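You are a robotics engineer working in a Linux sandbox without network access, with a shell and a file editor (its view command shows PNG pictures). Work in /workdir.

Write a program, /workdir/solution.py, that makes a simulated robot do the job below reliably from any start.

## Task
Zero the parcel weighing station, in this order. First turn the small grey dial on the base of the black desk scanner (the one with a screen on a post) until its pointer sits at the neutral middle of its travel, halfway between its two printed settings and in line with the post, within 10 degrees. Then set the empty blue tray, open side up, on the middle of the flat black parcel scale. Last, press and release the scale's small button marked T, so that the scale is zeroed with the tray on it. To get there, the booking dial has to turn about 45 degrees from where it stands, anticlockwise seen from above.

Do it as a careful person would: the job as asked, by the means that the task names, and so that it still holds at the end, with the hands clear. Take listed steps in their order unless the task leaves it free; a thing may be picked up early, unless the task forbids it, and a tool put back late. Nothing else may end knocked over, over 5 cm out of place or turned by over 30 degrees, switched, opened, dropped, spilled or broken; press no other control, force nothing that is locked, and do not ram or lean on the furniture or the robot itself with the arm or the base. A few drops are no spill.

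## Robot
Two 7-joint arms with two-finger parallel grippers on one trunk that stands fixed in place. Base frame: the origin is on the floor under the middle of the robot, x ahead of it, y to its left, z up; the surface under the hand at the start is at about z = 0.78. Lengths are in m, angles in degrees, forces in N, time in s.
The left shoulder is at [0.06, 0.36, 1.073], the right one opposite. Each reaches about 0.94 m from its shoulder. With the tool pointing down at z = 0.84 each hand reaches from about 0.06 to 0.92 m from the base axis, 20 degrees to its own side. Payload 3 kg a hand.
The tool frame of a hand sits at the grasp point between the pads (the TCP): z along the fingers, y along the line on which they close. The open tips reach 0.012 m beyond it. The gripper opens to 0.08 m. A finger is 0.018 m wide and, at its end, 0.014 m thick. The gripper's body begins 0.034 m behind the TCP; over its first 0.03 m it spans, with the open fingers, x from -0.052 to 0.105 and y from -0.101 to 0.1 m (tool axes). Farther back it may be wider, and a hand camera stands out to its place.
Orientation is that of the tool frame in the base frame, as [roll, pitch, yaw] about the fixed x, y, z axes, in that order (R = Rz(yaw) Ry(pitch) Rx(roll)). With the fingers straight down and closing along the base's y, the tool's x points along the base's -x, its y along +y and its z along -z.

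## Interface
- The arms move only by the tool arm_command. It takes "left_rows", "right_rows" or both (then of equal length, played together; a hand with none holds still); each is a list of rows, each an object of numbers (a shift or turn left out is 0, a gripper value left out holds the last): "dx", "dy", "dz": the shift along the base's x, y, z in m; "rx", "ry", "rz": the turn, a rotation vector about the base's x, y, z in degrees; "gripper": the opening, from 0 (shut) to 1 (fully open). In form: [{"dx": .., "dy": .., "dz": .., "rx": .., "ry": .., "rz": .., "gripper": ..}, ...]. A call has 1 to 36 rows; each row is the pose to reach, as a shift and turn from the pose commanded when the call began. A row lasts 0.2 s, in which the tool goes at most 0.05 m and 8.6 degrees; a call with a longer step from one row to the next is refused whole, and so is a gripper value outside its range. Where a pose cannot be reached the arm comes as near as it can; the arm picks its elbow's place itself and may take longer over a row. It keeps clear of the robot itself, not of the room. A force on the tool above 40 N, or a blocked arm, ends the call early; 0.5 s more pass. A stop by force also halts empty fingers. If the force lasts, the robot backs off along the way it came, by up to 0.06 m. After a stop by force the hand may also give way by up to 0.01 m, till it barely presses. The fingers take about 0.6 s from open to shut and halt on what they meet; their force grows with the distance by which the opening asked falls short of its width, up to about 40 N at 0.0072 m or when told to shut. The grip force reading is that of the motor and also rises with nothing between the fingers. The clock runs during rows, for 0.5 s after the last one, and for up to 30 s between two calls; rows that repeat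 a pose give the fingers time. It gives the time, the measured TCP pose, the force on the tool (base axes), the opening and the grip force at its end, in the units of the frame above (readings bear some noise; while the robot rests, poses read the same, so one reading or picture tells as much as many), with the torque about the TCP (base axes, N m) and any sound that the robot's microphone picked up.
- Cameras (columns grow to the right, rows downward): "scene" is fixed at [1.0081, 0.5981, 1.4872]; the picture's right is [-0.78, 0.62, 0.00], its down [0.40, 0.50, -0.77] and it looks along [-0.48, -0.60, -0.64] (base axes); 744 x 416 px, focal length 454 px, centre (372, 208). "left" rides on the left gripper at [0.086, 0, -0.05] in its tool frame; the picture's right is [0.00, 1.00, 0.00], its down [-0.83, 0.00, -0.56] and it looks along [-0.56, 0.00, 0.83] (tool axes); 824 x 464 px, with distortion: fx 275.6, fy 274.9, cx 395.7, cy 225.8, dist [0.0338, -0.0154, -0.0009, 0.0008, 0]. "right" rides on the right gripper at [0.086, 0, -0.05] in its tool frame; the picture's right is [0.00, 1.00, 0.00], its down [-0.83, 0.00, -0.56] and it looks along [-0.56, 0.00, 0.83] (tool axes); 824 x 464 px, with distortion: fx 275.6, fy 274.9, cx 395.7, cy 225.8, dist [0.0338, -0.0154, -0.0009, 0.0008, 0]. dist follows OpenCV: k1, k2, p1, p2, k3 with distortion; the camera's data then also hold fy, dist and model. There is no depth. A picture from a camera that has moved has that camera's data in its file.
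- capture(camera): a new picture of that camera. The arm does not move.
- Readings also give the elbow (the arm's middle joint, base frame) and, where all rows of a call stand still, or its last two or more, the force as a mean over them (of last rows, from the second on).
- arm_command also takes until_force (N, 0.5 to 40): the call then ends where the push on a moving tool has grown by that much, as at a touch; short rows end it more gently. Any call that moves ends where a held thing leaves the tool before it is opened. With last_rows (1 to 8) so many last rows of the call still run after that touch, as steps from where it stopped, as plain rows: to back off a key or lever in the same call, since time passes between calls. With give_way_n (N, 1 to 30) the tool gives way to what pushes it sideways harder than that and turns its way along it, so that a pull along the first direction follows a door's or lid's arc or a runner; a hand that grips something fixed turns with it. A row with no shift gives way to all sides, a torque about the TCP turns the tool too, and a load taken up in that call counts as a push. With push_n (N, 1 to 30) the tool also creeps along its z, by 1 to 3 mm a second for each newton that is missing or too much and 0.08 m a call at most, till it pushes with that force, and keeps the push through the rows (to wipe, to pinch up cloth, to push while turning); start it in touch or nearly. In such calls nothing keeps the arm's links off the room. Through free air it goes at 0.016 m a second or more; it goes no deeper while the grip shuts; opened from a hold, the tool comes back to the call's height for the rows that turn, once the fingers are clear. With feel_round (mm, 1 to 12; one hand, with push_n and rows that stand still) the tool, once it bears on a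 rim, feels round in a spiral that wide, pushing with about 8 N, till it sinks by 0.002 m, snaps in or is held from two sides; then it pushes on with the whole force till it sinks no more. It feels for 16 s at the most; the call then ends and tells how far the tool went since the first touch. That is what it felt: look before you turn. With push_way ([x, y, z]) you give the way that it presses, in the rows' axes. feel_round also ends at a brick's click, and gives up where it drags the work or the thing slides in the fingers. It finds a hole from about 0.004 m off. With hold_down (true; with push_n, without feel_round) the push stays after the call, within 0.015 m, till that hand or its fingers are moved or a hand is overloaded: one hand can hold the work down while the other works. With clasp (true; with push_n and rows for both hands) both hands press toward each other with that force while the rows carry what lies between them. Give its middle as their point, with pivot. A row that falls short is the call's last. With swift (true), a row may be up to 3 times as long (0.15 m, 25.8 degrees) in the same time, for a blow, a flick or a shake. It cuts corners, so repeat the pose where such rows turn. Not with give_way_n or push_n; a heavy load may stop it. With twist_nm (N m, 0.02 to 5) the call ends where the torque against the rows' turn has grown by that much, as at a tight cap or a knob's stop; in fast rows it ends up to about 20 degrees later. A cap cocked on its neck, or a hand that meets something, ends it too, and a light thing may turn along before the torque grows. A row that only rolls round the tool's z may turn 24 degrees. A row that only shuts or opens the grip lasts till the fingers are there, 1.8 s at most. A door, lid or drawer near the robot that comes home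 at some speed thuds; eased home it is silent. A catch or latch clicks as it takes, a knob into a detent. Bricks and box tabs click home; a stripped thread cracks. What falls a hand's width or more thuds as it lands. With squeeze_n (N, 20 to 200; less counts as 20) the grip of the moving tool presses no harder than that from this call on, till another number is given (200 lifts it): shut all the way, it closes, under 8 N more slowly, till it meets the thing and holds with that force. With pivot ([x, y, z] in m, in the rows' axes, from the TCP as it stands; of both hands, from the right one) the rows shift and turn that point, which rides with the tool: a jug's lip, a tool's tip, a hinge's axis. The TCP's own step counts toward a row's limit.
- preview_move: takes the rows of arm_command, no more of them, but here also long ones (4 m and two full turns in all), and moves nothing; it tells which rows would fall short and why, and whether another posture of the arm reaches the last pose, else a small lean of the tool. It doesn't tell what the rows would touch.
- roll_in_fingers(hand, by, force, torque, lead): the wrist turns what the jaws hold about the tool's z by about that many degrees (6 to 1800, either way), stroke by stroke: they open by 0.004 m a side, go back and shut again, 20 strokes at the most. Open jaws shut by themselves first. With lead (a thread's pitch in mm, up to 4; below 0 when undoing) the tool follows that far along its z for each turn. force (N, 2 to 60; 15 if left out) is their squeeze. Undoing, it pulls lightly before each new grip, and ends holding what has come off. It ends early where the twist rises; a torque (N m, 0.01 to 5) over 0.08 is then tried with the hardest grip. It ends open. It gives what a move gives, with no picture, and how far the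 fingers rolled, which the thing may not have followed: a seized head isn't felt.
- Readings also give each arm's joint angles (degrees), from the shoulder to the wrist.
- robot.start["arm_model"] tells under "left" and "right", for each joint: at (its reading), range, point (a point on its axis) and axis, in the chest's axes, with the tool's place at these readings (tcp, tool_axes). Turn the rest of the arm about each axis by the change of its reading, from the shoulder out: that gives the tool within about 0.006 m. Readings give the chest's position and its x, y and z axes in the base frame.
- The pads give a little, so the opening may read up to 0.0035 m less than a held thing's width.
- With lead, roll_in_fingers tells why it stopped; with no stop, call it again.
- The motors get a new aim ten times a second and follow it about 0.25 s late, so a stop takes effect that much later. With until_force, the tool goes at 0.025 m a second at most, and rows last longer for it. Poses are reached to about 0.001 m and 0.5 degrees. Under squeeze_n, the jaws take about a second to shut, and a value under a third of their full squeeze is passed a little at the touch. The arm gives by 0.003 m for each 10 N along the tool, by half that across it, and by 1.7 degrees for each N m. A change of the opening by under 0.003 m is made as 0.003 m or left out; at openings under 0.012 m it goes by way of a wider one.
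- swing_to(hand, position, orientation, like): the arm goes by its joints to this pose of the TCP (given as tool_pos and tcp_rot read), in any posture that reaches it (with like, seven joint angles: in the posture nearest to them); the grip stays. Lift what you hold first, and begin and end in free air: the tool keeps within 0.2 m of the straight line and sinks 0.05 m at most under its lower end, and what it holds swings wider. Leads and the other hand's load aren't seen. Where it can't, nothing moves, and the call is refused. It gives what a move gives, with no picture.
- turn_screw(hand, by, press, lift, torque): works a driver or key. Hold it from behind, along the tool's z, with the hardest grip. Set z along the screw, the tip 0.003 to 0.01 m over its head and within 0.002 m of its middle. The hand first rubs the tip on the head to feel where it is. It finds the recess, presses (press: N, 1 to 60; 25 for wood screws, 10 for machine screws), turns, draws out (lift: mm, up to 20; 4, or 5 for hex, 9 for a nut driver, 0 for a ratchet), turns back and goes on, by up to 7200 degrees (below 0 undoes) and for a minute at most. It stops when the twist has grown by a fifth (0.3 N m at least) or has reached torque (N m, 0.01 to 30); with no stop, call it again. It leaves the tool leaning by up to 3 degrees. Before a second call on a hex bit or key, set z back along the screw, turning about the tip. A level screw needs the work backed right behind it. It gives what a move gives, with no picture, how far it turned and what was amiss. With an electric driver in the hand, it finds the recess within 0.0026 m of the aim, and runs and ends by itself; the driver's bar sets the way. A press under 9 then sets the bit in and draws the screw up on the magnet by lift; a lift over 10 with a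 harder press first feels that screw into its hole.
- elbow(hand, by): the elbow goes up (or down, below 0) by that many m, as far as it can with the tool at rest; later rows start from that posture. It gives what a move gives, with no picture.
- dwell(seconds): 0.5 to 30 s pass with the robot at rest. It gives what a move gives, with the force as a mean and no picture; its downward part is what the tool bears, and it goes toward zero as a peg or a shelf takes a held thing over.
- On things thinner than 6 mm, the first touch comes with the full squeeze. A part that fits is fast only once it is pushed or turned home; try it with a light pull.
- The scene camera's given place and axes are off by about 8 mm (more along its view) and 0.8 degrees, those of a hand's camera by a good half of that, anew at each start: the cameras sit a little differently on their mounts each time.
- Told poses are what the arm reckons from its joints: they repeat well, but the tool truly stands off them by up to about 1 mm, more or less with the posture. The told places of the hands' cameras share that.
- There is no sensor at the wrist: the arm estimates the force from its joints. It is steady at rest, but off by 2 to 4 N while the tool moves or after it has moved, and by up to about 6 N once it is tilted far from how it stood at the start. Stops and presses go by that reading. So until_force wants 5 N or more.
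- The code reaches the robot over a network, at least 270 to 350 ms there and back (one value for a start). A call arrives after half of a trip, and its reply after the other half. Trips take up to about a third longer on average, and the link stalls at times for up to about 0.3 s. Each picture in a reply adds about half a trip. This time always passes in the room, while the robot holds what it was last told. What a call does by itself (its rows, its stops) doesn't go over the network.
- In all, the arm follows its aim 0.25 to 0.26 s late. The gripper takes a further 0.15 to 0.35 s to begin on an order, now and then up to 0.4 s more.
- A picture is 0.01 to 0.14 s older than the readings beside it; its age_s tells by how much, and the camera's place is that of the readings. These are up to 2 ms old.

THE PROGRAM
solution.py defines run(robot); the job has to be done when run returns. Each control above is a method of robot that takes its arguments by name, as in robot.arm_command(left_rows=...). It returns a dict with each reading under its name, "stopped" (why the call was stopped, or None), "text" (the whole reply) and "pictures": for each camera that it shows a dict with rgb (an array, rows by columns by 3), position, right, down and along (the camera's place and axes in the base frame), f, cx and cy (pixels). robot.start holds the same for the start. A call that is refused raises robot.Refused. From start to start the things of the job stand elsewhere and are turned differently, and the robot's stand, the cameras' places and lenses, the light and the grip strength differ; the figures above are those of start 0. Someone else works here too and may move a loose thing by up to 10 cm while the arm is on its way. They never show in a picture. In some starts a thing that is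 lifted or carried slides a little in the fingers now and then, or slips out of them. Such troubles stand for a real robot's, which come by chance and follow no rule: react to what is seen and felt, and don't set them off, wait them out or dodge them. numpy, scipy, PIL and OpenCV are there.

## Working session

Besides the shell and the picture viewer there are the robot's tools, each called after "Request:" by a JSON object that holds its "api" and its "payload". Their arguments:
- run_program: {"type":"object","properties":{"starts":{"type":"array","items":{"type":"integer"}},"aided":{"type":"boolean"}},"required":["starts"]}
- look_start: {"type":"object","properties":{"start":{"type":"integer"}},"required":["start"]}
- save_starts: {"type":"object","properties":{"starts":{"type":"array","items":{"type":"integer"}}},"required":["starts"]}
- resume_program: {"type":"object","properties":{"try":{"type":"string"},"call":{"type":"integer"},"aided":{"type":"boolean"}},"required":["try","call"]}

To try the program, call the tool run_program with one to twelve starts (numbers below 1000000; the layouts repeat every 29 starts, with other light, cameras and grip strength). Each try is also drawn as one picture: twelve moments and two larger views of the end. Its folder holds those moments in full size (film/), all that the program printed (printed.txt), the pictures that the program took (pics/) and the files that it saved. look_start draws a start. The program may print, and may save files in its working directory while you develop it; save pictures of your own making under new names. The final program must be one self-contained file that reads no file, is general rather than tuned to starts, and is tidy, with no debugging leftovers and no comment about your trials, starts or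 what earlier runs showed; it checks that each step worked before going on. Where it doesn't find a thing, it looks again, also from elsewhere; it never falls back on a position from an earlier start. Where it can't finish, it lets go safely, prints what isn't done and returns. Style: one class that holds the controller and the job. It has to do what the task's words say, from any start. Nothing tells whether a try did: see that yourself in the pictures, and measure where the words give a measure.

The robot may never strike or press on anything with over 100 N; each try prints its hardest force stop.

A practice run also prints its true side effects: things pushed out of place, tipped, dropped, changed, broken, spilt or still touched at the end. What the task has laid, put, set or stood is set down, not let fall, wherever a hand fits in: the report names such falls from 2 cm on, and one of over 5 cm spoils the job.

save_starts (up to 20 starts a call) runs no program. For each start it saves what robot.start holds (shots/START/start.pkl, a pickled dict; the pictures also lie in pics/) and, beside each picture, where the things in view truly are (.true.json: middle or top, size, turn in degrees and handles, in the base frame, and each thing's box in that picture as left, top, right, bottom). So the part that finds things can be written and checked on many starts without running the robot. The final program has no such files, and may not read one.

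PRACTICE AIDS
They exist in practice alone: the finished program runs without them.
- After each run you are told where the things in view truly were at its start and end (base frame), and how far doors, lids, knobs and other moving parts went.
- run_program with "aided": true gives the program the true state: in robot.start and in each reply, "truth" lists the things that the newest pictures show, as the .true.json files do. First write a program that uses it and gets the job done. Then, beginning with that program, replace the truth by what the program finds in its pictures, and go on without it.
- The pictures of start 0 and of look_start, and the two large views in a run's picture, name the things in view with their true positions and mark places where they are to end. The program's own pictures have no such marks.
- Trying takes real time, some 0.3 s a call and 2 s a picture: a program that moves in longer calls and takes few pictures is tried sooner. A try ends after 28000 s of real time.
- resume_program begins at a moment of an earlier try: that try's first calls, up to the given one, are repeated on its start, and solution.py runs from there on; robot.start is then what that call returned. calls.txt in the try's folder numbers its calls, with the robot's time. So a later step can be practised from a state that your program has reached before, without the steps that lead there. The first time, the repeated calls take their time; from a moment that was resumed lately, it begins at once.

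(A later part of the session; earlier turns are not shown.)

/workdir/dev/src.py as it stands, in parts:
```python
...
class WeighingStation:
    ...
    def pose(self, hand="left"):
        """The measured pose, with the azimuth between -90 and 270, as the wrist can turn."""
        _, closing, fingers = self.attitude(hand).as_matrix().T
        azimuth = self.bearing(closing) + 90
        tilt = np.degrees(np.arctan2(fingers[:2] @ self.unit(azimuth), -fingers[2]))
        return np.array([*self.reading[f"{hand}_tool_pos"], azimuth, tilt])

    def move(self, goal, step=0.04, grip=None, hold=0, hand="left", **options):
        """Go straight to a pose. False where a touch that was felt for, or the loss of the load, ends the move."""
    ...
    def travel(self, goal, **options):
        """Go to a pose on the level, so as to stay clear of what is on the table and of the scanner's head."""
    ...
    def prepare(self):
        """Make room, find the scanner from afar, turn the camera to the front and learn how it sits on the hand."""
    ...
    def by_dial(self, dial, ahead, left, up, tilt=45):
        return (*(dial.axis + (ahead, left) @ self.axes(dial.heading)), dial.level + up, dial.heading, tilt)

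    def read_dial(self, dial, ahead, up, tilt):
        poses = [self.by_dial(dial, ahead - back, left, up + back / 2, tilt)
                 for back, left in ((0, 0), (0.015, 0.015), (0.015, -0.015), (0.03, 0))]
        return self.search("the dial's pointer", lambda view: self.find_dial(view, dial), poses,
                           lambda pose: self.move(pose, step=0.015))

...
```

```bash
cd /workdir; sed -n 283,302p dev/src.py; for s in 17 23; do echo == $s; cat runs/009_start$s/printed.txt; tail -n +17 runs/009_start$s/trace.txt | sed -e 's/ q \[[^]]*\]//' | cut -c1-230; done
```

```text
        characters = sorted((box, nesting[0, i, 2]) for i, box in enumerate(boxes)
                            if nesting[0, i, 3] < 0 and box[3] > 28)
        if len(characters) != 2:
            return False
        box, hole = characters[0]
        return hole >= 0 and boxes[hole][3] > 0.5 * box[3]

    @staticmethod
    def blueness(rgb):
        """1 for the tray's colour, 0 for any other."""
        red, green, blue = np.moveaxis(rgb, -1, 0)
        return np.clip(((np.minimum(blue, 1.5 * green) - red) / (blue + red + 8) - 0.14) / 0.12, 0, 1)

    def find_tray(self, view, rim, centre, reach, yaws=range(0, 180, 5)):
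        """Lay the tray's rim over the blue in the picture: on a coarse grid first, then along its edges."""
        cell = 0.003
        box = tuple(2 * round(side / cell / 2) + 1 for side in TRAY[:2])
        best, best_score = None, 0.08
        for yaw in yaws:
            rgb, seen, xy = self.plan(view, rim, centre, TRAY[:2] / 2 + reach, cell, yaw)
== 17
The dial's pointer is -1.3 degrees from its middle.
Tray at [ 0.297 -0.226] 177, grip 177 -1 -0.06
The tray has moved.
Tray at [ 0.382 -0.192] 177, grip 177 -1 -0.06
The tray is 12 mm from the middle of the scale, and the display reads 0 g.
17 30.3 [0.8974, 0.2296, 0.8372] [179.6, -45.1, 0.0] F [3.5, 2.0, 2.9] T [-0.3, 0.24, -0.18] w 0.0399 None [] [([0.297, -0.223, 0.795], -3.0, 0, [0.78, 0.81])]
18 31.6 [0.8971, 0.2234, 0.8364] [-179.8, -45.1, -0.5] F [3.0, 3.5, 1.2] T [-0.38, 0.17, -0.35] w 0.0401 None [] [([0.297, -0.223, 0.795], -3.0, 0, [0.78, 0.81])]
19 34.3 [0.8902, 0.2153, 0.8378] [-179.8, -45.1, -0.3] F [3.6, 3.1, 3.9] T [-0.23, 0.53, -0.22] w 0.0401 None [] [([0.297, -0.223, 0.795], -3.0, 0, [0.78, 0.81])]
20 35.9 [0.8957, 0.2291, 0.8375] [179.8, -44.7, 0.0] F [1.6, 1.1, -1.4] T [-0.23, -0.22, -0.25] w 0.0399 None [] [([0.297, -0.223, 0.795], -3.0, 0, [0.78, 0.81])]
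21 38.0 [0.8957, 0.2299, 0.837] [179.8, -44.7, 0.1] F [-1.1, 1.7, -1.1] T [-0.17, -0.25, -0.14] w 0.0097 None [] [([0.297, -0.223, 0.795], -3.0, 0, [0.78, 0.81])]
22 40.1 [0.8957, 0.2295, 0.8371] [-179.7, -45.1, -0.2] F [2.1, -0.5, 0.6] T [-0.18, -0.03, -0.08] w 0.0397 None [] [([0.297, -0.223, 0.795], -3.0, 0, [0.78, 0.81])]
23 41.5 [0.8788, 0.2289, 0.8661] [179.8, -44.7, 0.1] F [2.7, 2.0, -1.4] T [-0.3, -0.03, -0.32] w 0.0397 None [] [([0.297, -0.223, 0.795], -3.0, 0, [0.78, 0.81])]
24 capture [([0.297, -0.223, 0.795], -3.0, 0, [0.78, 0.81])]
25 44.4 [0.6942, 0.2298, 0.9205] [-179.8, -25.4, -0.5] F [2.9, 2.7, -0.7] T [-0.19, 0.02, -0.19] w 0.0397 None [] [([0.297, -0.223, 0.795], -3.0, 0, [0.78, 0.81])]
26 45.9 [0.585, 0.2083, 0.9501] [179.6, -21.8, -0.1] F [2.7, 2.3, 2.2] T [-0.29, 0.25, 0.0] w 0.0 None [] [([0.297, -0.223, 0.795], -3.0, 0, [0.78, 0.81])]
27 capture [([0.297, -0.223, 0.795], -3.0, 0, [0.78, 0.81])]
28 50.5 [0.4399, -0.15, 0.9501] [180.0, -23.9, 90.5] F [2.1, 2.5, -1.1] T [-0.44, 0.18, 0.03] w 0.0796 None [] [([0.297, -0.223, 0.795], -3.0, 0, [0.78, 0.81])]
29 52.3 [0.4397, -0.1505, 1.1202] [-179.6, -23.8, 89.5] F [0.9, 3.1, -2.1] T [-0.23, -0.07, -0.05] w 0.0796 None [] [([0.297, -0.223, 0.795], -3.0, 0, [0.78, 0.81])]
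30 capture [([0.297, -0.223, 0.795], -3.0, 0, [0.78, 0.81])]
31 54.2 [0.3604, -0.13, 1.1193] [179.5, -24.3, 90.2] F [1.7, -0.4, -0.6] T [-0.01, -0.07, 0.03] w 0.0796 None [] [([0.297, -0.223, 0.795], -3.0, 0, [0.78, 0.81])]
32 capture [([0.297, -0.223, 0.795], -3.0, 0, [0.78, 0.81])]
33 56.3 [0.3807, -0.2101, 1.1205] [-179.9, -24.0, 90.0] F [1.6, 1.2, -1.2] T [-0.17, 0.13, 0.11] w 0.0796 None [] [([0.297, -0.223, 0.795], -3.0, 0, [0.78, 0.81])]
34 capture [([0.297, -0.223, 0.795], -3.0, 0, [0.78, 0.81])]
35 61.0 [0.3795, -0.2099, 0.9306] [-179.9, -24.0, 90.0] F [1.2, 0.4, -0.7] T [-0.13, 0.07, -0.01] w 0.0796 None [] [([0.297, -0.223, 0.795], -3.0, 0, [0.78, 0.81])]
36 64.5 [0.2934, -0.311, 0.9298] [179.9, 0.2, 176.9] F [3.0, 1.5, 0.5] T [-0.27, 0.14, 0.03] w 0.0477 None [] [([0.297, -0.223, 0.795], -3.0, 0, [0.78, 0.81])]
37 69.1 [0.2918, -0.3118, 0.8448] [180.0, 0.2, 176.6] F [1.5, 2.6, -0.5] T [-0.43, 0.06, 0.13] w 0.0477 None [] [([0.381, -0.19, 0.795], -3.0, 0, [0.78, 0.81])]
38 capture [([0.381, -0.19, 0.795], -3.0, 0, [0.78, 0.81])]
39 71.1 [0.2922, -0.3116, 0.9297] [-180.0, 0.1, 176.7] F [1.5, 0.3, -3.6] T [-0.1, 0.13, -0.12] w 0.0477 None [] [([0.381, -0.19, 0.795], -3.0, 0, [0.78, 0.81])]
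40 74.6 [0.3397, -0.2258, 0.9306] [-179.7, -24.3, 90.1] F [1.9, 1.2, -0.5] T [-0.27, -0.07, 0.03] w 0.0796 None [] [([0.381, -0.19, 0.795], -3.0, 0, [0.78, 0.81])]
41 76.5 [0.3401, -0.2255, 1.1002] [179.9, -23.8, 89.9] F [0.4, -0.4, -0.3] T [-0.1, -0.03, -0.03] w 0.0796 None [] [([0.381, -0.19, 0.795], -3.0, 0, [0.78, 0.81])]
42 capture [([0.381, -0.19, 0.795], -3.0, 0, [0.78, 0.81])]
43 79.5 [0.3405, -0.2248, 0.9297] [179.9, -24.0, 90.0] F [0.1, 0.8, -0.8] T [-0.28, -0.05, 0.01] w 0.0796 None [] [([0.381, -0.19, 0.795], -3.0, 0, [0.78, 0.81])]
44 83.0 [0.3777, -0.2785, 0.9302] [-179.9, 0.3, 177.3] F [3.6, 2.0, 0.0] T [-0.38, 0.49, 0.01] w 0.0477 None [] [([0.381, -0.19, 0.795], -3.0, 0, [0.78, 0.81])]
45 87.2 [0.378, -0.2777, 0.8441] [179.7, -0.1, 177.0] F [0.5, 0.2, -0.3] T [-0.14, 0.04, -0.06] w 0.0477 None [] [([0.381, -0.19, 0.795], -3.0, 0, [0.78, 0.81])]
46 capture [([0.381, -0.19, 0.795], -3.0, 0, [0.78, 0.81])]
47 90.5 [0.3785, -0.2777, 0.8008] [-179.6, -0.1, 177.0] F [1.1, 0.8, 0.4] T [-0.07, 0.09, -0.06] w 0.0477 None [] [([0.381, -0.19, 0.795], -3.0, 0, [0.78, 0.81])]
48 92.6 [0.3784, -0.2778, 0.8009] [179.5, -0.1, 177.1] F [1.6, 1.0, -0.1] T [-0.22, 0.15, -0.1] w 0.0025 None [] [([0.381, -0.192, 0.795], -3.0, 0, [0.78, 0.81])]
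49 94.2 [0.3779, -0.2777, 0.8251] [-179.6, -0.1, 177.1] F [0.9, 1.5, -3.6] T [-0.31, 0.17, -0.2] w 0.0025 None [] [([0.381, -0.192, 0.817], -3.0, 1, [0.799, 0.834])]
50 96.2 [0.3779, -0.2779, 0.9291] [-179.9, 0.0, 177.6] F [1.9, 0.5, -3.8] T [-0.35, 0.15, -0.13] w 0.0029 None [] [([0.38, -0.192, 0.919], -2.0, 3, [0.899, 0.938])]
51 99.7 [0.4423, -0.1415, 0.9308] [179.9, 0.0, 90.5] F [1.2, 2.4, -2.4] T [-0.25, 0.08, -0.1] w 0.0029 None [] [([0.528, -0.139, 0.92], -89.0, 2, [0.901, 0.94])]
52 103.2 [0.4413, 0.1786, 0.9301] [179.9, 0.1, 89.7] F [0.4, 0.2, -3.6] T [-0.03, 0.07, -0.08] w 0.0029 None [] [([0.527, 0.18, 0.92], -90.0, 2, [0.901, 0.939])]
53 105.4 [0.6008, 0.2302, 0.9301] [-180.0, -0.2, 90.3] F [0.6, 2.1, -1.1] T [-0.44, 0.2, -0.15] w 0.0029 None [] [([0.686, 0.232, 0.92], -90.0, 3, [0.9, 0.939])]
54 107.3 [0.601, 0.2295, 0.867] [179.9, 0.2, 90.3] F [0.4, 1.5, -1.4] T [-0.4, 0.16, 0.12] w 0.0029 None [] [([0.686, 0.232, 0.857], -90.0, 2, [0.838, 0.876])]
55 110.5 [0.6016, 0.2292, 0.8293] [179.0, 0.2, 90.3] F [3.4, -0.1, -2.1] T [-0.23, 0.23, 0.03] w 0.0027 stopped in row 11 (left hand): the force on the tool changed by as much as was asked; the commanded pose now lies on the row's
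56 112.5 [0.6005, 0.2299, 0.8294] [-179.0, 0.3, 90.3] F [1.3, 0.4, -0.4] T [-0.2, 0.11, -0.04] w 0.0399 None [] [([0.678, 0.231, 0.823], -90.0, 0, [0.808, 0.838])]
57 114.2 [0.6007, 0.2297, 0.8789] [-179.7, 0.4, 90.3] F [1.4, 0.5, -2.6] T [-0.16, 0.11, -0.02] w 0.0399 None [] [([0.678, 0.231, 0.823], -90.0, 0, [0.808, 0.838])]
58 115.4 [0.6008, 0.2299, 0.9299] [-180.0, 0.1, 90.3] F [1.7, -0.1, -0.6] T [-0.17, 0.07, -0.09] w 0.0399 None [] [([0.678, 0.231, 0.823], -90.0, 0, [0.808, 0.838])]
59 119.1 [0.5843, 0.2099, 0.9503] [179.8, -21.7, -0.4] F [1.8, 2.5, -0.4] T [-0.35, 0.15, -0.21] w 0.0 None [] [([0.678, 0.231, 0.823], -90.0, 0, [0.808, 0.838])]
60 capture [([0.678, 0.231, 0.823], -90.0, 0, [0.808, 0.838])]
61 122.3 [0.5538, 0.1485, 0.9303] [-179.8, 0.0, 0.2] F [2.1, -0.1, -1.7] T [0.05, 0.21, -0.08] w 0.0 None [] [([0.678, 0.231, 0.823], -90.0, 0, [0.808, 0.838])]
62 123.8 [0.5551, 0.1477, 0.8458] [-179.8, 0.0, 0.2] F [2.1, 0.7, 0.1] T [-0.21, 0.36, 0.05] w 0.0 None [] [([0.678, 0.231, 0.823], -90.0, 0, [0.808, 0.838])]
63 capture [([0.678, 0.231, 0.823], -90.0, 0, [0.808, 0.838])]
64 126.9 [0.5546, 0.1487, 0.8212] [179.8, -0.3, 0.2] F [0.4, 0.8, 1.8] T [-0.12, -0.06, -0.01] w 0.0 stopped in row 9 (left hand): the force on the tool changed by as much as was asked; the commanded pose now lies on the row's lin
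65 128.9 [0.5547, 0.1475, 0.8454] [179.8, -0.4, 0.2] F [1.1, 1.8, -1.7] T [-0.32, -0.04, -0.17] w 0.0 None [] [([0.678, 0.231, 0.823], -90.0, 0, [0.808, 0.838])]
66 130.3 [0.554, 0.1475, 0.9309] [-179.8, -0.1, 0.2] F [-0.6, 1.4, -2.3] T [-0.19, -0.16, -0.05] w 0.0 None [] [([0.678, 0.231, 0.823], -90.0, 0, [0.808, 0.838])]
67 132.0 [0.5845, 0.2083, 0.9496] [180.0, -22.2, -0.1] F [1.6, 1.0, 0.8] T [-0.26, -0.07, -0.12] w 0.0 None [] [([0.678, 0.231, 0.823], -90.0, 0, [0.808, 0.838])]
68 capture [([0.678, 0.231, 0.823], -90.0, 0, [0.808, 0.838])]
== 23
The dial's pointer is 1.6 degrees from its middle.
Tray at [ 0.383 -0.173] 95, grip 95 -1 -0.29
The tray is 8 mm from the middle of the scale, and the display reads 0 g.
17 31.5 [0.9484, 0.2318, 0.8371] [-179.9, -45.2, 0.2] F [-1.6, -1.0, 1.0] T [-0.1, -0.14, 0.33] w 0.0401 None [] [([0.382, -0.174, 0.795], 95.0, 0, [0.78, 0.81])]
18 32.7 [0.9478, 0.2262, 0.8393] [179.8, -44.9, 0.4] F [1.1, 1.2, -1.2] T [-0.11, -0.08, 0.08] w 0.0401 None [] [([0.382, -0.174, 0.795], 95.0, 0, [0.78, 0.81])]
19 35.4 [0.941, 0.2185, 0.84] [-179.9, -45.0, 0.2] F [-3.5, 4.7, 1.0] T [-0.13, 0.02, 0.13] w 0.0408 None [] [([0.382, -0.174, 0.795], 95.0, 0, [0.78, 0.81])]
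20 37.1 [0.9472, 0.2296, 0.838] [179.9, -45.0, 0.0] F [-0.1, 0.8, -1.1] T [-0.2, -0.15, 0.05] w 0.0401 None [] [([0.382, -0.174, 0.795], 95.0, 0, [0.78, 0.81])]
21 39.3 [0.9458, 0.2294, 0.8378] [179.8, -44.9, 0.3] F [-7.2, 4.3, -0.1] T [-0.29, -0.11, -0.19] w 0.0096 None [] [([0.382, -0.174, 0.795], 95.0, 0, [0.78, 0.81])]
22 41.8 [0.9471, 0.2292, 0.837] [-179.7, -45.2, -0.1] F [0.5, 0.3, -0.8] T [-0.03, 0.08, -0.03] w 0.0396 None [] [([0.382, -0.174, 0.795], 95.0, 0, [0.78, 0.81])]
23 43.3 [0.9298, 0.2319, 0.8675] [179.9, -44.8, 0.2] F [1.4, 1.4, -1.5] T [-0.08, -0.05, 0.16] w 0.0396 None [] [([0.382, -0.174, 0.795], 95.0, 0, [0.78, 0.81])]
24 capture [([0.382, -0.174, 0.795], 95.0, 0, [0.78, 0.81])]
25 46.2 [0.7455, 0.2288, 0.9216] [179.9, -25.2, 0.4] F [1.6, 0.4, -2.2] T [0.01, 0.13, 0.3] w 0.0396 None [] [([0.382, -0.174, 0.795], 95.0, 0, [0.78, 0.81])]
26 47.8 [0.6363, 0.2108, 0.9498] [-179.9, -21.9, 0.4] F [-0.5, 0.3, -1.1] T [0.02, -0.38, 0.0] w 0.0 None [] [([0.382, -0.174, 0.795], 95.0, 0, [0.78, 0.81])]
27 capture [([0.382, -0.174, 0.795], 95.0, 0, [0.78, 0.81])]
28 52.3 [0.4402, -0.1503, 0.9504] [-180.0, -23.8, 90.0] F [-0.7, 1.0, 1.4] T [-0.36, -0.32, 0.1] w 0.0799 None [] [([0.382, -0.174, 0.795], 95.0, 0, [0.78, 0.81])]
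29 54.2 [0.4404, -0.1494, 1.1201] [-180.0, -23.7, 89.9] F [0.6, -0.3, -0.2] T [-0.14, -0.15, 0.29] w 0.0799 None [] [([0.382, -0.174, 0.795], 95.0, 0, [0.78, 0.81])]
30 capture [([0.382, -0.174, 0.795], 95.0, 0, [0.78, 0.81])]
31 56.3 [0.3598, -0.1296, 1.1198] [-180.0, -24.3, 90.0] F [-1.0, 3.0, 2.2] T [-0.4, -0.28, -0.06] w 0.0799 None [] [([0.382, -0.174, 0.795], 95.0, 0, [0.78, 0.81])]
32 capture [([0.382, -0.174, 0.795], 95.0, 0, [0.78, 0.81])]
33 58.5 [0.3804, -0.2107, 1.1196] [-179.8, -24.2, 90.0] F [-0.8, 2.4, -0.4] T [-0.29, 0.02, 0.06] w 0.0799 None [] [([0.382, -0.174, 0.795], 95.0, 0, [0.78, 0.81])]
34 capture [([0.382, -0.174, 0.795], 95.0, 0, [0.78, 0.81])]
35 63.0 [0.3802, -0.2108, 0.9308] [179.8, -24.0, 90.2] F [0.7, 2.0, 0.8] T [-0.36, 0.03, 0.13] w 0.0799 None [] [([0.382, -0.174, 0.795], 95.0, 0, [0.78, 0.81])]
36 64.6 [0.2977, -0.1808, 0.9296] [-180.0, 0.0, 95.1] F [0.4, 1.9, -0.1] T [-0.46, 0.15, 0.16] w 0.048 None [] [([0.382, -0.174, 0.795], 95.0, 0, [0.78, 0.81])]
37 68.9 [0.2964, -0.1801, 0.845] [-179.9, -0.1, 95.0] F [-0.8, 0.8, 0.3] T [-0.14, -0.12, 0.13] w 0.048 None [] [([0.382, -0.174, 0.795], 95.0, 0, [0.78, 0.81])]
38 capture [([0.382, -0.174, 0.795], 95.0, 0, [0.78, 0.81])]
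39 72.4 [0.2968, -0.1805, 0.7999] [-179.9, -0.1, 95.0] F [-0.5, 1.1, 0.3] T [-0.26, -0.13, 0.21] w 0.048 None [] [([0.382, -0.174, 0.795], 95.0, 0, [0.78, 0.81])]
40 74.5 [0.2968, -0.1805, 0.8001] [-180.0, 0.0, 95.0] F [-0.1, 1.0, 0.6] T [-0.42, -0.1, 0.24] w 0.0024 None [] [([0.381, -0.174, 0.795], 95.0, 0, [0.78, 0.81])]
41 76.2 [0.2972, -0.1803, 0.825] [179.9, 0.1, 95.0] F [1.7, 0.3, -2.0] T [0.02, 0.3, 0.11] w 0.0024 None [] [([0.381, -0.174, 0.82], 95.0, 0, [0.804, 0.835])]
42 78.5 [0.2975, -0.1804, 0.9294] [-179.8, -0.1, 95.0] F [1.2, 1.2, -0.5] T [-0.19, 0.11, 0.14] w 0.0079 None [] [([0.376, -0.174, 0.893], 95.0, 18, [0.849, 0.938])]
43 81.2 [0.4948, -0.1222, 0.9303] [179.5, -0.1, 90.0] F [0.1, 1.7, -2.0] T [-0.4, -0.13, 0.26] w 0.0077 None [] [([0.574, -0.123, 0.895], 90.0, 18, [0.852, 0.938])]
44 84.7 [0.4939, 0.1801, 0.9303] [-179.5, 0.0, 90.5] F [0.2, -0.9, -0.6] T [-0.06, -0.08, 0.14] w 0.0077 None [] [([0.573, 0.18, 0.894], 90.0, 18, [0.85, 0.939])]
45 86.9 [0.6537, 0.231, 0.9295] [179.8, 0.2, 90.4] F [-0.7, 1.5, -0.3] T [-0.15, -0.09, 0.22] w 0.0077 None [] [([0.733, 0.23, 0.894], 90.0, 18, [0.85, 0.938])]
46 89.0 [0.6532, 0.2304, 0.8688] [-179.9, -0.1, 90.3] F [1.1, 0.5, -1.5] T [-0.15, 0.25, 0.16] w 0.0055 None [] [([0.736, 0.23, 0.845], 90.0, 10, [0.813, 0.877])]
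47 92.2 [0.653, 0.2306, 0.8303] [179.3, 0.1, 90.3] F [-1.0, 2.2, 1.8] T [-0.46, -0.56, -0.21] w 0.0031 stopped in row 12 (left hand): the force on the tool changed by as much as was asked; the commanded pose now lies on the row's 
48 94.4 [0.6525, 0.2305, 0.8298] [-179.6, 0.1, 90.3] F [-0.2, 3.1, 0.3] T [-0.36, -0.15, 0.11] w 0.0403 None [] [([0.732, 0.23, 0.823], 90.0, 0, [0.808, 0.838])]
49 96.1 [0.6527, 0.2309, 0.8798] [180.0, -0.2, 90.3] F [0.7, 0.1, -0.9] T [-0.12, 0.15, 0.1] w 0.0403 None [] [([0.732, 0.23, 0.823], 90.0, 0, [0.808, 0.838])]
50 97.3 [0.6526, 0.2309, 0.9302] [180.0, -0.2, 90.2] F [1.4, 0.0, -0.1] T [-0.03, 0.21, 0.04] w 0.0403 None [] [([0.732, 0.23, 0.823], 90.0, 0, [0.808, 0.838])]
51 101.1 [0.6365, 0.211, 0.95] [-180.0, -22.0, 0.6] F [-0.8, 2.1, 1.3] T [-0.11, -0.15, 0.03] w 0.0 None [] [([0.732, 0.23, 0.823], 90.0, 0, [0.808, 0.838])]
52 capture [([0.732, 0.23, 0.823], 90.0, 0, [0.808, 0.838])]
53 104.0 [0.607, 0.1496, 0.9305] [179.9, 0.2, 0.2] F [1.1, 0.8, 0.0] T [-0.11, -0.07, 0.06] w 0.0 None [] [([0.732, 0.23, 0.823], 90.0, 0, [0.808, 0.838])]
54 105.5 [0.6071, 0.1499, 0.8463] [-179.7, 0.0, 0.1] F [0.3, 0.8, 1.1] T [-0.25, -0.11, 0.08] w 0.0 None [] [([0.732, 0.23, 0.823], 90.0, 0, [0.808, 0.838])]
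55 capture [([0.732, 0.23, 0.823], 90.0, 0, [0.808, 0.838])]
56 108.6 [0.6074, 0.15, 0.8217] [179.9, -0.3, 0.7] F [0.1, 0.3, 2.1] T [-0.2, -0.18, 0.16] w 0.0 stopped in row 9 (left hand): the force on the tool changed by as much as was asked; the commanded pose now lies on the row's line, a
57 110.0 [0.6072, 0.1508, 0.8456] [179.9, 0.1, 0.3] F [0.2, 2.3, 0.4] T [-0.45, -0.16, 0.17] w 0.0 None [] [([0.732, 0.23, 0.823], 90.0, 0, [0.808, 0.838])]
58 111.6 [0.6073, 0.1496, 0.9294] [179.9, 0.1, 0.3] F [-0.2, 1.2, -0.1] T [-0.18, -0.05, 0.27] w 0.0 None [] [([0.732, 0.23, 0.823], 90.0, 0, [0.808, 0.838])]
59 113.3 [0.6366, 0.2113, 0.9509] [-179.5, -22.2, 0.1] F [-1.2, 2.2, 0.1] T [-0.14, -0.21, -0.02] w 0.0 None [] [([0.732, 0.23, 0.823], 90.0, 0, [0.808, 0.838])]
60 capture [([0.732, 0.23, 0.823], 90.0, 0, [0.808, 0.838])]
```

```bash
cd /workdir/dev; cat pics.py; cat runs/009_start21/printed.txt 2>/dev/null; cat ../runs/009_start21/printed.txt; ls ../runs/009_start21/pics | head -40
```

```text
import sys,glob,cv2,numpy as np,json
from logs import sheet
def show(run,first=0,last=None,cols=4,scale=0.55,out='../v/a.png'):
    fs=sorted(f for f in glob.glob(f'/workdir/runs/{run}/pics/*_left.png'))[first:last]; ims=[]
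    for f in fs:
        im=cv2.imread(f)[...,::-1].copy(); cv2.putText(im,f.split('/')[-1][:3]+' '+str(np.round(json.load(open(f[:-3]+'json'))['position'],3)),(5,25),0,0.8,(255,255,0),2); ims.append(im)
    sheet(ims,cols,out,scale)
if __name__=='__main__': show(sys.argv[1],*[int(a) for a in sys.argv[2:]])
The dial's pointer is 0.0 degrees from its middle.
Tray at [ 0.333 -0.168] 4, grip 4 -1 -0.06
Tray at [ 0.334 -0.17 ] 4, grip 4 -1 -0.06
Tray at [ 0.334 -0.169] 4, grip 4 -1 -0.06
Tray at [ 0.334 -0.169] 4, grip 4 -1 -0.06
Tray at [ 0.334 -0.169] 4, grip 4 -1 -0.06
The hand has met something over the tray.
Tray at [ 0.334 -0.169] 4, grip 4 -1 -0.06
Not done: the tray on the scale, the scale zeroed (the tray could not be brought to the scale).
000_left.json
000_left.png
000_right.json
000_right.png
000_scene.json
000_scene.png
004_left.json
004_left.png
010_left.json
010_left.png
013_left.json
013_left.png
018_left.json
018_left.png
021_left.json
021_left.png
031_left.json
031_left.png
035_left.json
035_left.png
039_left.json
039_left.png
041_left.json
041_left.png
043_left.json
043_left.png
053_left.json
053_left.png
063_left.json
063_left.png
072_left.json
072_left.png
082_left.json
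082_left.png
087_left.json
087_left.png
093_left.json
093_left.png
101_left.json
101_left.png
```

```bash
cd /workdir; for f in runs/008_*/trace.txt runs/009_*/trace.txt; do echo $f; python - $f <<'E'
import sys,re
L=open(sys.argv[1]).read().split('\n')
for i,l in enumerate(L):
    if 'changed by as much' in l and ' w 0.00' in l and ' w 0.0 ' not in l:
        for k in (i-1,i,i+1):
            m=L[k]; print('  ',m[:m.index(' q [')], m[m.rindex('[(['):])
E
done
```

```text
runs/008_start12/trace.txt
   46 88.0 [0.8242, 0.1813, 0.8687] [179.8, 0.1, 90.3] F [-0.1, -1.9, -0.3] T [0.32, -0.15, 0.04] w 0.0023 [([0.739, 0.18, 0.863], -90.0, 1, [0.846, 0.88])]
   47 91.5 [0.824, 0.1809, 0.828] [-179.8, -0.2, 90.8] F [-0.5, -1.7, 0.6] T [0.23, 0.01, 0.18] w 0.0023 [([0.739, 0.179, 0.823], -89.0, 0, [0.808, 0.838])]
   48 93.5 [0.824, 0.1809, 0.8281] [-179.8, -0.2, 90.8] F [-0.5, -1.8, 0.2] T [0.33, -0.02, 0.13] w 0.0403 [([0.739, 0.179, 0.823], -89.0, 0, [0.808, 0.838])]
runs/008_start15/trace.txt
   54 108.0 [0.6021, 0.2298, 0.868] [180.0, 0.0, 89.9] F [-2.1, -1.9, -1.4] T [-0.11, -0.02, 0.01] w 0.0023 [([0.688, 0.231, 0.863], -90.0, 0, [0.847, 0.879])]
   55 111.5 [0.6023, 0.2294, 0.8278] [179.9, 0.1, 89.9] F [-2.8, -0.3, 0.2] T [0.48, -0.22, -0.26] w 0.0023 [([0.688, 0.231, 0.823], -90.0, 0, [0.808, 0.838])]
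   56 113.5 [0.6023, 0.2294, 0.8278] [-179.7, -0.1, 90.4] F [0.2, 0.2, 1.0] T [-0.1, 0.0, -0.26] w 0.0403 [([0.688, 0.231, 0.823], -90.0, 0, [0.808, 0.838])]
runs/008_start4/trace.txt
   46 89.5 [0.7746, 0.2323, 0.867] [179.8, -0.1, 90.7] F [0.2, -0.4, -2.3] T [0.08, -0.09, 0.03] w 0.0026 [([0.689, 0.231, 0.86], -89.0, 2, [0.842, 0.878])]
   47 93.0 [0.775, 0.2325, 0.8276] [-179.3, -0.1, 90.6] F [0.8, -1.1, -1.0] T [0.21, 0.11, 0.05] w 0.0026 [([0.69, 0.231, 0.823], -89.0, 0, [0.808, 0.838])]
   48 95.1 [0.7747, 0.2325, 0.8277] [179.5, -0.1, 90.6] F [0.8, -0.9, -1.7] T [0.19, 0.04, -0.04] w 0.0396 [([0.689, 0.231, 0.823], -89.0, 0, [0.808, 0.838])]
runs/008_start5/trace.txt
   54 109.7 [0.6025, 0.1802, 0.868] [179.8, -0.2, 90.1] F [-0.1, -0.1, -0.7] T [-0.05, 0.37, 0.1] w 0.0022 [([0.688, 0.18, 0.863], -90.0, 0, [0.847, 0.878])]
   55 113.0 [0.6028, 0.1804, 0.8281] [179.8, -0.1, 90.1] F [0.2, 0.8, 0.1] T [-0.26, 0.18, 0.13] w 0.0024 [([0.689, 0.18, 0.823], -90.0, 0, [0.808, 0.838])]
   56 115.0 [0.6029, 0.1804, 0.8281] [-179.8, 0.1, 90.1] F [0.0, 0.7, 0.2] T [-0.16, 0.06, 0.1] w 0.0403 [([0.689, 0.18, 0.823], -90.0, 0, [0.808, 0.838])]
runs/009_start16/trace.txt
   46 89.2 [0.6024, 0.2305, 0.8684] [-180.0, -0.2, 90.2] F [-0.7, 1.7, -1.6] T [0.01, -0.02, 0.01] w 0.0024 [([0.688, 0.232, 0.863], 90.0, 0, [0.848, 0.879])]
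   47 92.8 [0.6025, 0.2301, 0.8275] [179.9, -0.2, 90.2] F [-0.8, 2.6, 0.5] T [0.11, -0.12, 0.05] w 0.0024 [([0.688, 0.231, 0.823], 90.0, 0, [0.808, 0.838])]
   48 94.8 [0.6025, 0.2301, 0.8275] [179.9, -0.2, 90.7] F [0.5, 2.7, 0.5] T [-0.08, -0.07, -0.05] w 0.0404 [([0.688, 0.232, 0.823], 91.0, 0, [0.808, 0.838])]
runs/009_start17/trace.txt
   54 107.3 [0.601, 0.2295, 0.867] [179.9, 0.2, 90.3] F [0.4, 1.5, -1.4] T [-0.4, 0.16, 0.12] w 0.0029 [([0.686, 0.232, 0.857], -90.0, 2, [0.838, 0.876])]
   55 110.5 [0.6016, 0.2292, 0.8293] [179.0, 0.2, 90.3] F [3.4, -0.1, -2.1] T [-0.23, 0.23, 0.03] w 0.0027 [([0.687, 0.231, 0.823], -90.0, 0, [0.808, 0.838])]
   56 112.5 [0.6005, 0.2299, 0.8294] [-179.0, 0.3, 90.3] F [1.3, 0.4, -0.4] T [-0.2, 0.11, -0.04] w 0.0399 [([0.678, 0.231, 0.823], -90.0, 0, [0.808, 0.838])]
runs/009_start18/trace.txt
runs/009_start19/trace.txt
   54 109.4 [0.6015, 0.1802, 0.8681] [-179.9, 0.0, 90.7] F [0.3, 0.6, -0.5] T [-0.16, 0.32, 0.12] w 0.0023 [([0.687, 0.18, 0.862], 91.0, 1, [0.846, 0.878])]
   55 112.9 [0.6017, 0.1793, 0.8281] [179.7, 0.2, 90.7] F [0.7, -0.3, -0.3] T [-0.09, 0.26, 0.22] w 0.0023 [([0.687, 0.179, 0.823], 91.0, 0, [0.808, 0.838])]
   56 115.0 [0.6015, 0.1801, 0.8281] [-180.0, -0.2, 90.7] F [-0.5, -1.7, 1.5] T [0.08, 0.11, 0.13] w 0.0403 [([0.687, 0.179, 0.823], 91.0, 0, [0.808, 0.838])]
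runs/009_start20/trace.txt
   46 86.3 [0.773, 0.1812, 0.8673] [179.9, 0.4, 90.5] F [0.0, 1.3, 0.6] T [-0.16, -0.11, 0.0] w 0.0024 [([0.687, 0.181, 0.861], -89.0, 1, [0.844, 0.878])]
   47 89.7 [0.7732, 0.181, 0.8282] [-179.7, 0.0, 90.6] F [-0.5, -0.4, 2.3] T [-0.16, -0.03, -0.01] w 0.0024 [([0.688, 0.181, 0.823], -89.0, 0, [0.808, 0.838])]
   48 91.8 [0.7727, 0.1813, 0.828] [179.9, 0.3, 90.6] F [-0.4, -0.9, 2.1] T [0.05, -0.03, -0.03] w 0.0405 [([0.688, 0.181, 0.823], -89.0, 0, [0.808, 0.838])]
runs/009_start21/trace.txt
runs/009_start22/trace.txt
   46 89.5 [0.5998, 0.1804, 0.8682] [179.9, 0.0, 91.0] F [0.5, -1.1, -1.4] T [0.15, 0.22, 0.14] w 0.0025 [([0.686, 0.183, 0.863], 91.0, 0, [0.847, 0.878])]
   47 93.2 [0.6001, 0.1804, 0.8279] [179.7, 0.1, 91.0] F [-0.1, -1.5, -0.3] T [0.43, 0.02, 0.16] w 0.0025 [([0.686, 0.183, 0.823], 91.0, 0, [0.808, 0.838])]
   48 95.3 [0.6002, 0.1805, 0.8279] [-179.5, 0.2, 91.0] F [0.2, -0.6, -1.5] T [0.13, 0.01, 0.03] w 0.0403 [([0.687, 0.183, 0.823], 91.0, 0, [0.808, 0.838])]
runs/009_start23/trace.txt
   46 89.0 [0.6532, 0.2304, 0.8688] [-179.9, -0.1, 90.3] F [1.1, 0.5, -1.5] T [-0.15, 0.25, 0.16] w 0.0055 [([0.736, 0.23, 0.845], 90.0, 10, [0.813, 0.877])]
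   47 92.2 [0.653, 0.2306, 0.8303] [179.3, 0.1, 90.3] F [-1.0, 2.2, 1.8] T [-0.46, -0.56, -0.21] w 0.0031 [([0.739, 0.23, 0.823], 90.0, 0, [0.808, 0.838])]
   48 94.4 [0.6525, 0.2305, 0.8298] [-179.6, 0.1, 90.3] F [-0.2, 3.1, 0.3] T [-0.36, -0.15, 0.11] w 0.0403 [([0.732, 0.23, 0.823], 90.0, 0, [0.808, 0.838])]
runs/009_start24/trace.txt
   46 86.2 [0.7737, 0.1798, 0.8673] [179.9, -0.2, 89.6] F [0.2, -0.1, -0.6] T [0.21, -0.34, -0.09] w 0.0024 [([0.688, 0.182, 0.861], 90.0, 0, [0.845, 0.877])]
   47 89.7 [0.7742, 0.1799, 0.8285] [-179.8, 0.0, 89.7] F [0.4, 1.1, 1.3] T [-0.12, -0.14, 0.0] w 0.0024 [([0.689, 0.182, 0.823], 90.0, 0, [0.808, 0.838])]
   48 91.7 [0.7736, 0.1801, 0.8283] [179.7, -0.2, 89.6] F [0.4, 1.5, 1.7] T [0.06, -0.13, 0.02] w 0.0405 [([0.689, 0.182, 0.823], 90.0, 0, [0.808, 0.838])]
runs/009_start25/trace.txt
   46 91.6 [0.6528, 0.1789, 0.868] [179.9, -0.2, 89.9] F [-0.6, -1.4, 0.4] T [0.07, 0.11, -0.11] w 0.0023 [([0.738, 0.18, 0.863], 90.0, 0, [0.847, 0.878])]
   47 95.0 [0.6531, 0.1788, 0.8278] [179.9, -0.3, 89.9] F [0.7, -0.1, -0.8] T [-0.03, 0.2, 0.04] w 0.0023 [([0.739, 0.18, 0.823], 90.0, 0, [0.808, 0.838])]
   48 97.1 [0.6531, 0.1787, 0.8278] [180.0, -0.2, 89.9] F [0.6, 0.0, -0.3] T [0.0, 0.1, 0.03] w 0.0406 [([0.739, 0.18, 0.823], 90.0, 0, [0.808, 0.838])]
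runs/009_start26/trace.txt
   46 89.8 [0.6012, 0.1789, 0.8674] [180.0, 0.0, 90.3] F [-0.2, 0.2, -0.5] T [-0.11, 0.13, -0.09] w 0.0026 [([0.687, 0.181, 0.861], 90.0, 1, [0.844, 0.877])]
   47 93.1 [0.602, 0.1792, 0.8284] [179.4, 0.0, 90.3] F [1.0, 2.3, 0.7] T [-0.15, 0.09, 0.05] w 0.0026 [([0.688, 0.181, 0.823], 90.0, 0, [0.808, 0.838])]
   48 95.1 [0.6013, 0.1792, 0.8283] [-179.5, 0.2, 90.3] F [0.3, 2.6, 1.1] T [-0.29, -0.23, -0.01] w 0.0394 [([0.688, 0.181, 0.823], 90.0, 0, [0.808, 0.838])]
runs/009_start27/trace.txt
   46 88.7 [0.6011, 0.1794, 0.8683] [179.9, -0.2, 90.0] F [0.3, 1.2, -0.2] T [-0.15, -0.02, -0.06] w 0.0024 [([0.687, 0.179, 0.863], 90.0, 0, [0.847, 0.879])]
   47 92.2 [0.6018, 0.1787, 0.8278] [179.8, 0.0, 89.9] F [1.0, 1.6, 1.9] T [-0.17, 0.05, -0.01] w 0.0024 [([0.688, 0.178, 0.823], 90.0, 0, [0.808, 0.838])]
   48 94.2 [0.6013, 0.1791, 0.8277] [179.8, 0.0, 89.9] F [0.7, 1.4, 2.1] T [-0.13, 0.01, -0.03] w 0.0405 [([0.688, 0.178, 0.823], 90.0, 0, [0.808, 0.838])]
```

```bash
cd /workdir/dev; python pics.py 009_start21 7 13; sed -n 27,50p ../runs/009_start21/trace.txt | sed -e 's/ q \[[^]]*\]//' | cut -c1-200
```

```text
27 capture [([0.335, -0.172, 0.795], -175.0, 0, [0.78, 0.81])]
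28 50.7 [0.4405, -0.1495, 0.9507] [179.5, -23.7, 90.4] F [1.3, 1.4, 3.0] T [-0.27, 0.09, 0.09] w 0.0797 None [] [([0.335, -0.172, 0.795], -175.0, 0, [0.78, 0.81])]
29 52.6 [0.4399, -0.1499, 1.1196] [180.0, -23.8, 89.9] F [0.4, 0.2, 0.5] T [-0.09, 0.06, 0.0] w 0.0797 None [] [([0.335, -0.172, 0.795], -175.0, 0, [0.78, 0.81])]
30 capture [([0.335, -0.172, 0.795], -175.0, 0, [0.78, 0.81])]
31 54.5 [0.3603, -0.1301, 1.1196] [-179.9, -24.4, 89.9] F [0.3, 0.4, 1.1] T [-0.11, 0.09, -0.02] w 0.0797 None [] [([0.335, -0.172, 0.795], -175.0, 0, [0.78, 0.81])]
32 capture [([0.335, -0.172, 0.795], -175.0, 0, [0.78, 0.81])]
33 56.5 [0.3798, -0.2093, 1.1214] [-179.9, -24.0, 89.8] F [0.2, 1.1, 1.4] T [-0.12, 0.0, 0.02] w 0.0797 None [] [([0.335, -0.172, 0.795], -175.0, 0, [0.78, 0.81])]
34 capture [([0.335, -0.172, 0.795], -175.0, 0, [0.78, 0.81])]
35 61.2 [0.3794, -0.2101, 0.9298] [-179.9, -24.1, 89.9] F [1.4, 1.0, 1.8] T [-0.06, 0.18, 0.06] w 0.0797 None [] [([0.335, -0.172, 0.795], -175.0, 0, [0.78, 0.81])]
36 64.6 [0.3262, -0.0824, 0.9292] [179.8, 0.1, 4.1] F [0.6, 0.0, 1.0] T [-0.01, 0.1, 0.01] w 0.0476 None [] [([0.335, -0.172, 0.795], -175.0, 0, [0.78, 0.81])]
37 69.2 [0.327, -0.0828, 0.8501] [-179.7, 0.0, 4.3] F [-0.4, -1.1, 1.2] T [0.06, -0.01, -0.09] w 0.0476 stopped in row 9 (left hand): the force on the tool changed by as much as was asked; the command
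38 70.5 [0.3273, -0.083, 0.9297] [179.6, 0.0, 4.4] F [0.3, -0.4, 0.2] T [0.01, 0.03, -0.11] w 0.0476 None [] [([0.335, -0.172, 0.795], -175.0, 0, [0.78, 0.81])]
39 73.9 [0.3388, -0.1682, 0.93] [-179.8, -24.1, 89.9] F [0.4, 1.3, 1.8] T [-0.22, 0.22, 0.04] w 0.0797 None [] [([0.335, -0.172, 0.795], -175.0, 0, [0.78, 0.81])]
40 75.8 [0.3411, -0.1687, 1.1006] [-179.9, -23.9, 89.7] F [0.0, -0.2, 1.7] T [-0.06, 0.05, -0.08] w 0.0797 None [] [([0.335, -0.172, 0.795], -175.0, 0, [0.78, 0.81])]
41 capture [([0.335, -0.172, 0.795], -175.0, 0, [0.78, 0.81])]
42 78.8 [0.3412, -0.168, 0.9296] [-179.9, -24.1, 89.7] F [-0.1, -0.1, 1.8] T [-0.03, 0.02, -0.02] w 0.0797 None [] [([0.335, -0.172, 0.795], -175.0, 0, [0.78, 0.81])]
43 82.2 [0.3263, -0.0843, 0.9299] [-180.0, 0.1, 4.5] F [1.3, -0.8, 0.3] T [0.07, 0.09, 0.08] w 0.0476 None [] [([0.335, -0.172, 0.795], -175.0, 0, [0.78, 0.81])]
44 86.8 [0.3272, -0.0841, 0.8496] [-179.5, 0.0, 4.9] F [0.7, -1.1, 2.9] T [0.18, 0.18, -0.08] w 0.0476 stopped in row 9 (left hand): the force on the tool changed by as much as was asked; the commande
45 88.3 [0.3276, -0.0843, 0.9295] [179.3, 0.2, 4.6] F [0.5, 0.8, 0.1] T [-0.12, 0.12, -0.02] w 0.0476 None [] [([0.335, -0.172, 0.795], -175.0, 0, [0.78, 0.81])]
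46 91.7 [0.3399, -0.1696, 0.9307] [-179.9, -24.1, 90.1] F [0.3, 2.3, 2.5] T [-0.24, 0.13, -0.05] w 0.0797 None [] [([0.335, -0.172, 0.795], -175.0, 0, [0.78, 0.81])]
47 93.6 [0.3397, -0.1694, 1.0996] [-179.8, -23.9, 89.8] F [-0.7, 0.6, 1.3] T [-0.11, 0.07, 0.01] w 0.0797 None [] [([0.335, -0.172, 0.795], -175.0, 0, [0.78, 0.81])]
48 capture [([0.335, -0.172, 0.795], -175.0, 0, [0.78, 0.81])]
49 96.5 [0.3398, -0.1691, 0.9306] [-179.9, -24.1, 89.8] F [1.0, -0.5, 3.3] T [-0.1, 0.05, 0.09] w 0.0797 None [] [([0.335, -0.172, 0.795], -175.0, 0, [0.78, 0.81])]
50 100.0 [0.3271, -0.0837, 0.9295] [179.6, 0.2, 4.2] F [0.8, -1.2, 0.6] T [0.01, 0.12, -0.03] w 0.0476 None [] [([0.335, -0.172, 0.795], -175.0, 0, [0.78, 0.81])]
```

View /workdir/v/a.png

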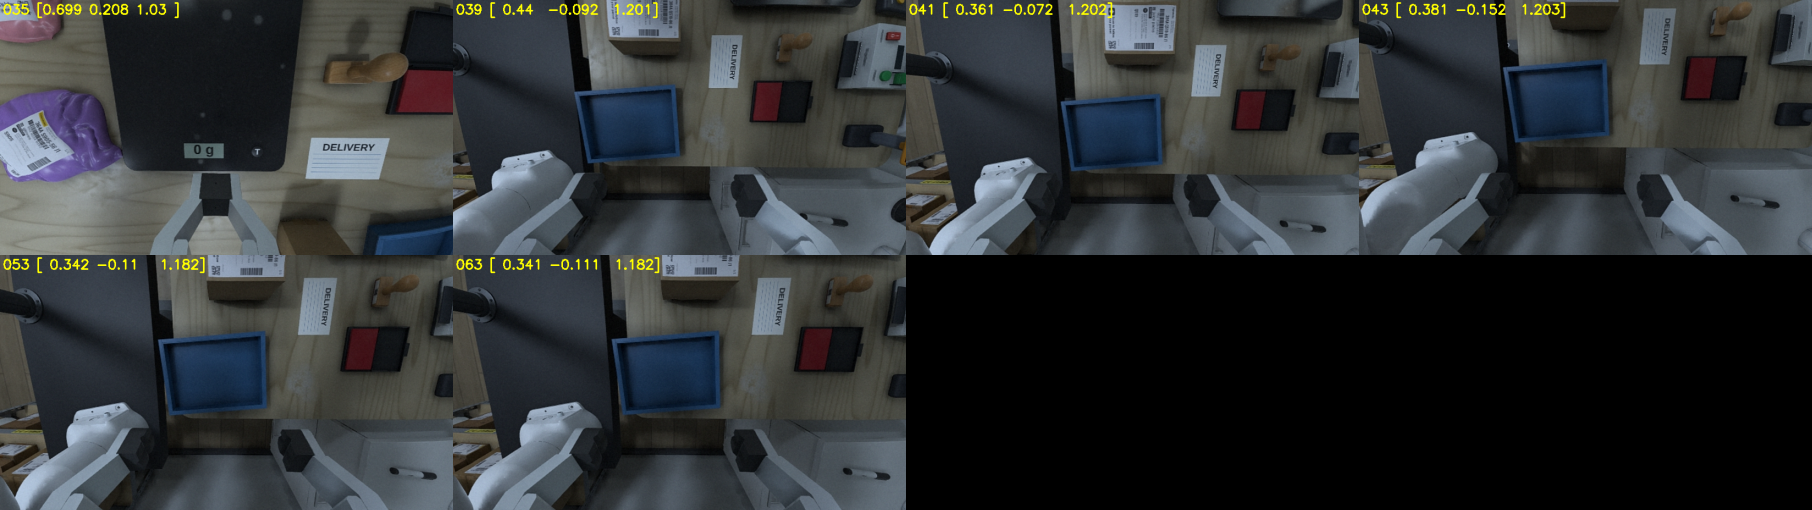

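```bash
cd /workdir; cat dev/src.py > solution.py; cat >> solution.py <<'E'


class Probe(WeighingStation):
    def run(self):
        dial = self.prepare()
        self.travel(self.by_dial(dial, -0.22, 0, 0.105, tilt=25), grip=0.5)
        dial = self.read_dial(dial, -0.11, 0.085, 38)
        dial = self.read_dial(dial, -0.035, 0.05, 45)
        print("dial", dial, [ (t["name"], t.get("centre")) for t in self.reading.get("truth", [])][:0])
        for ahead, left in ((-0.017, 0), (-0.024, 0.003 * np.sign(dial.angle))):
            self.move(self.by_dial(dial, ahead, left, 0.021), step=0.006)
            ok = self.move(self.by_dial(dial, ahead, left, 0.002), step=0.001, until_force=6)
            print(ahead, ok, self.pose().round(4), self.reading["left_wrist_force"], self.reading["left_torque"])
            self.move(self.by_dial(dial, ahead, left, 0.021), step=0.006)
        self.move(self.by_dial(dial, -0.035, 0, 0.05), step=0.01)
        for tilt in (45, 50, 55):
            x, y, z, az, _ = self.by_dial(dial, -0.008, 0, 0.05)
            try:
                self.move((x, y, z, az, tilt), step=0.01)
            except RuntimeError as e:
                print(e)
            print(tilt, round(x, 4), self.pose().round(4), self.reading["left_joint angles"])


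def run(robot):
    Probe(robot).run()
E
```

```text
(no output)
```

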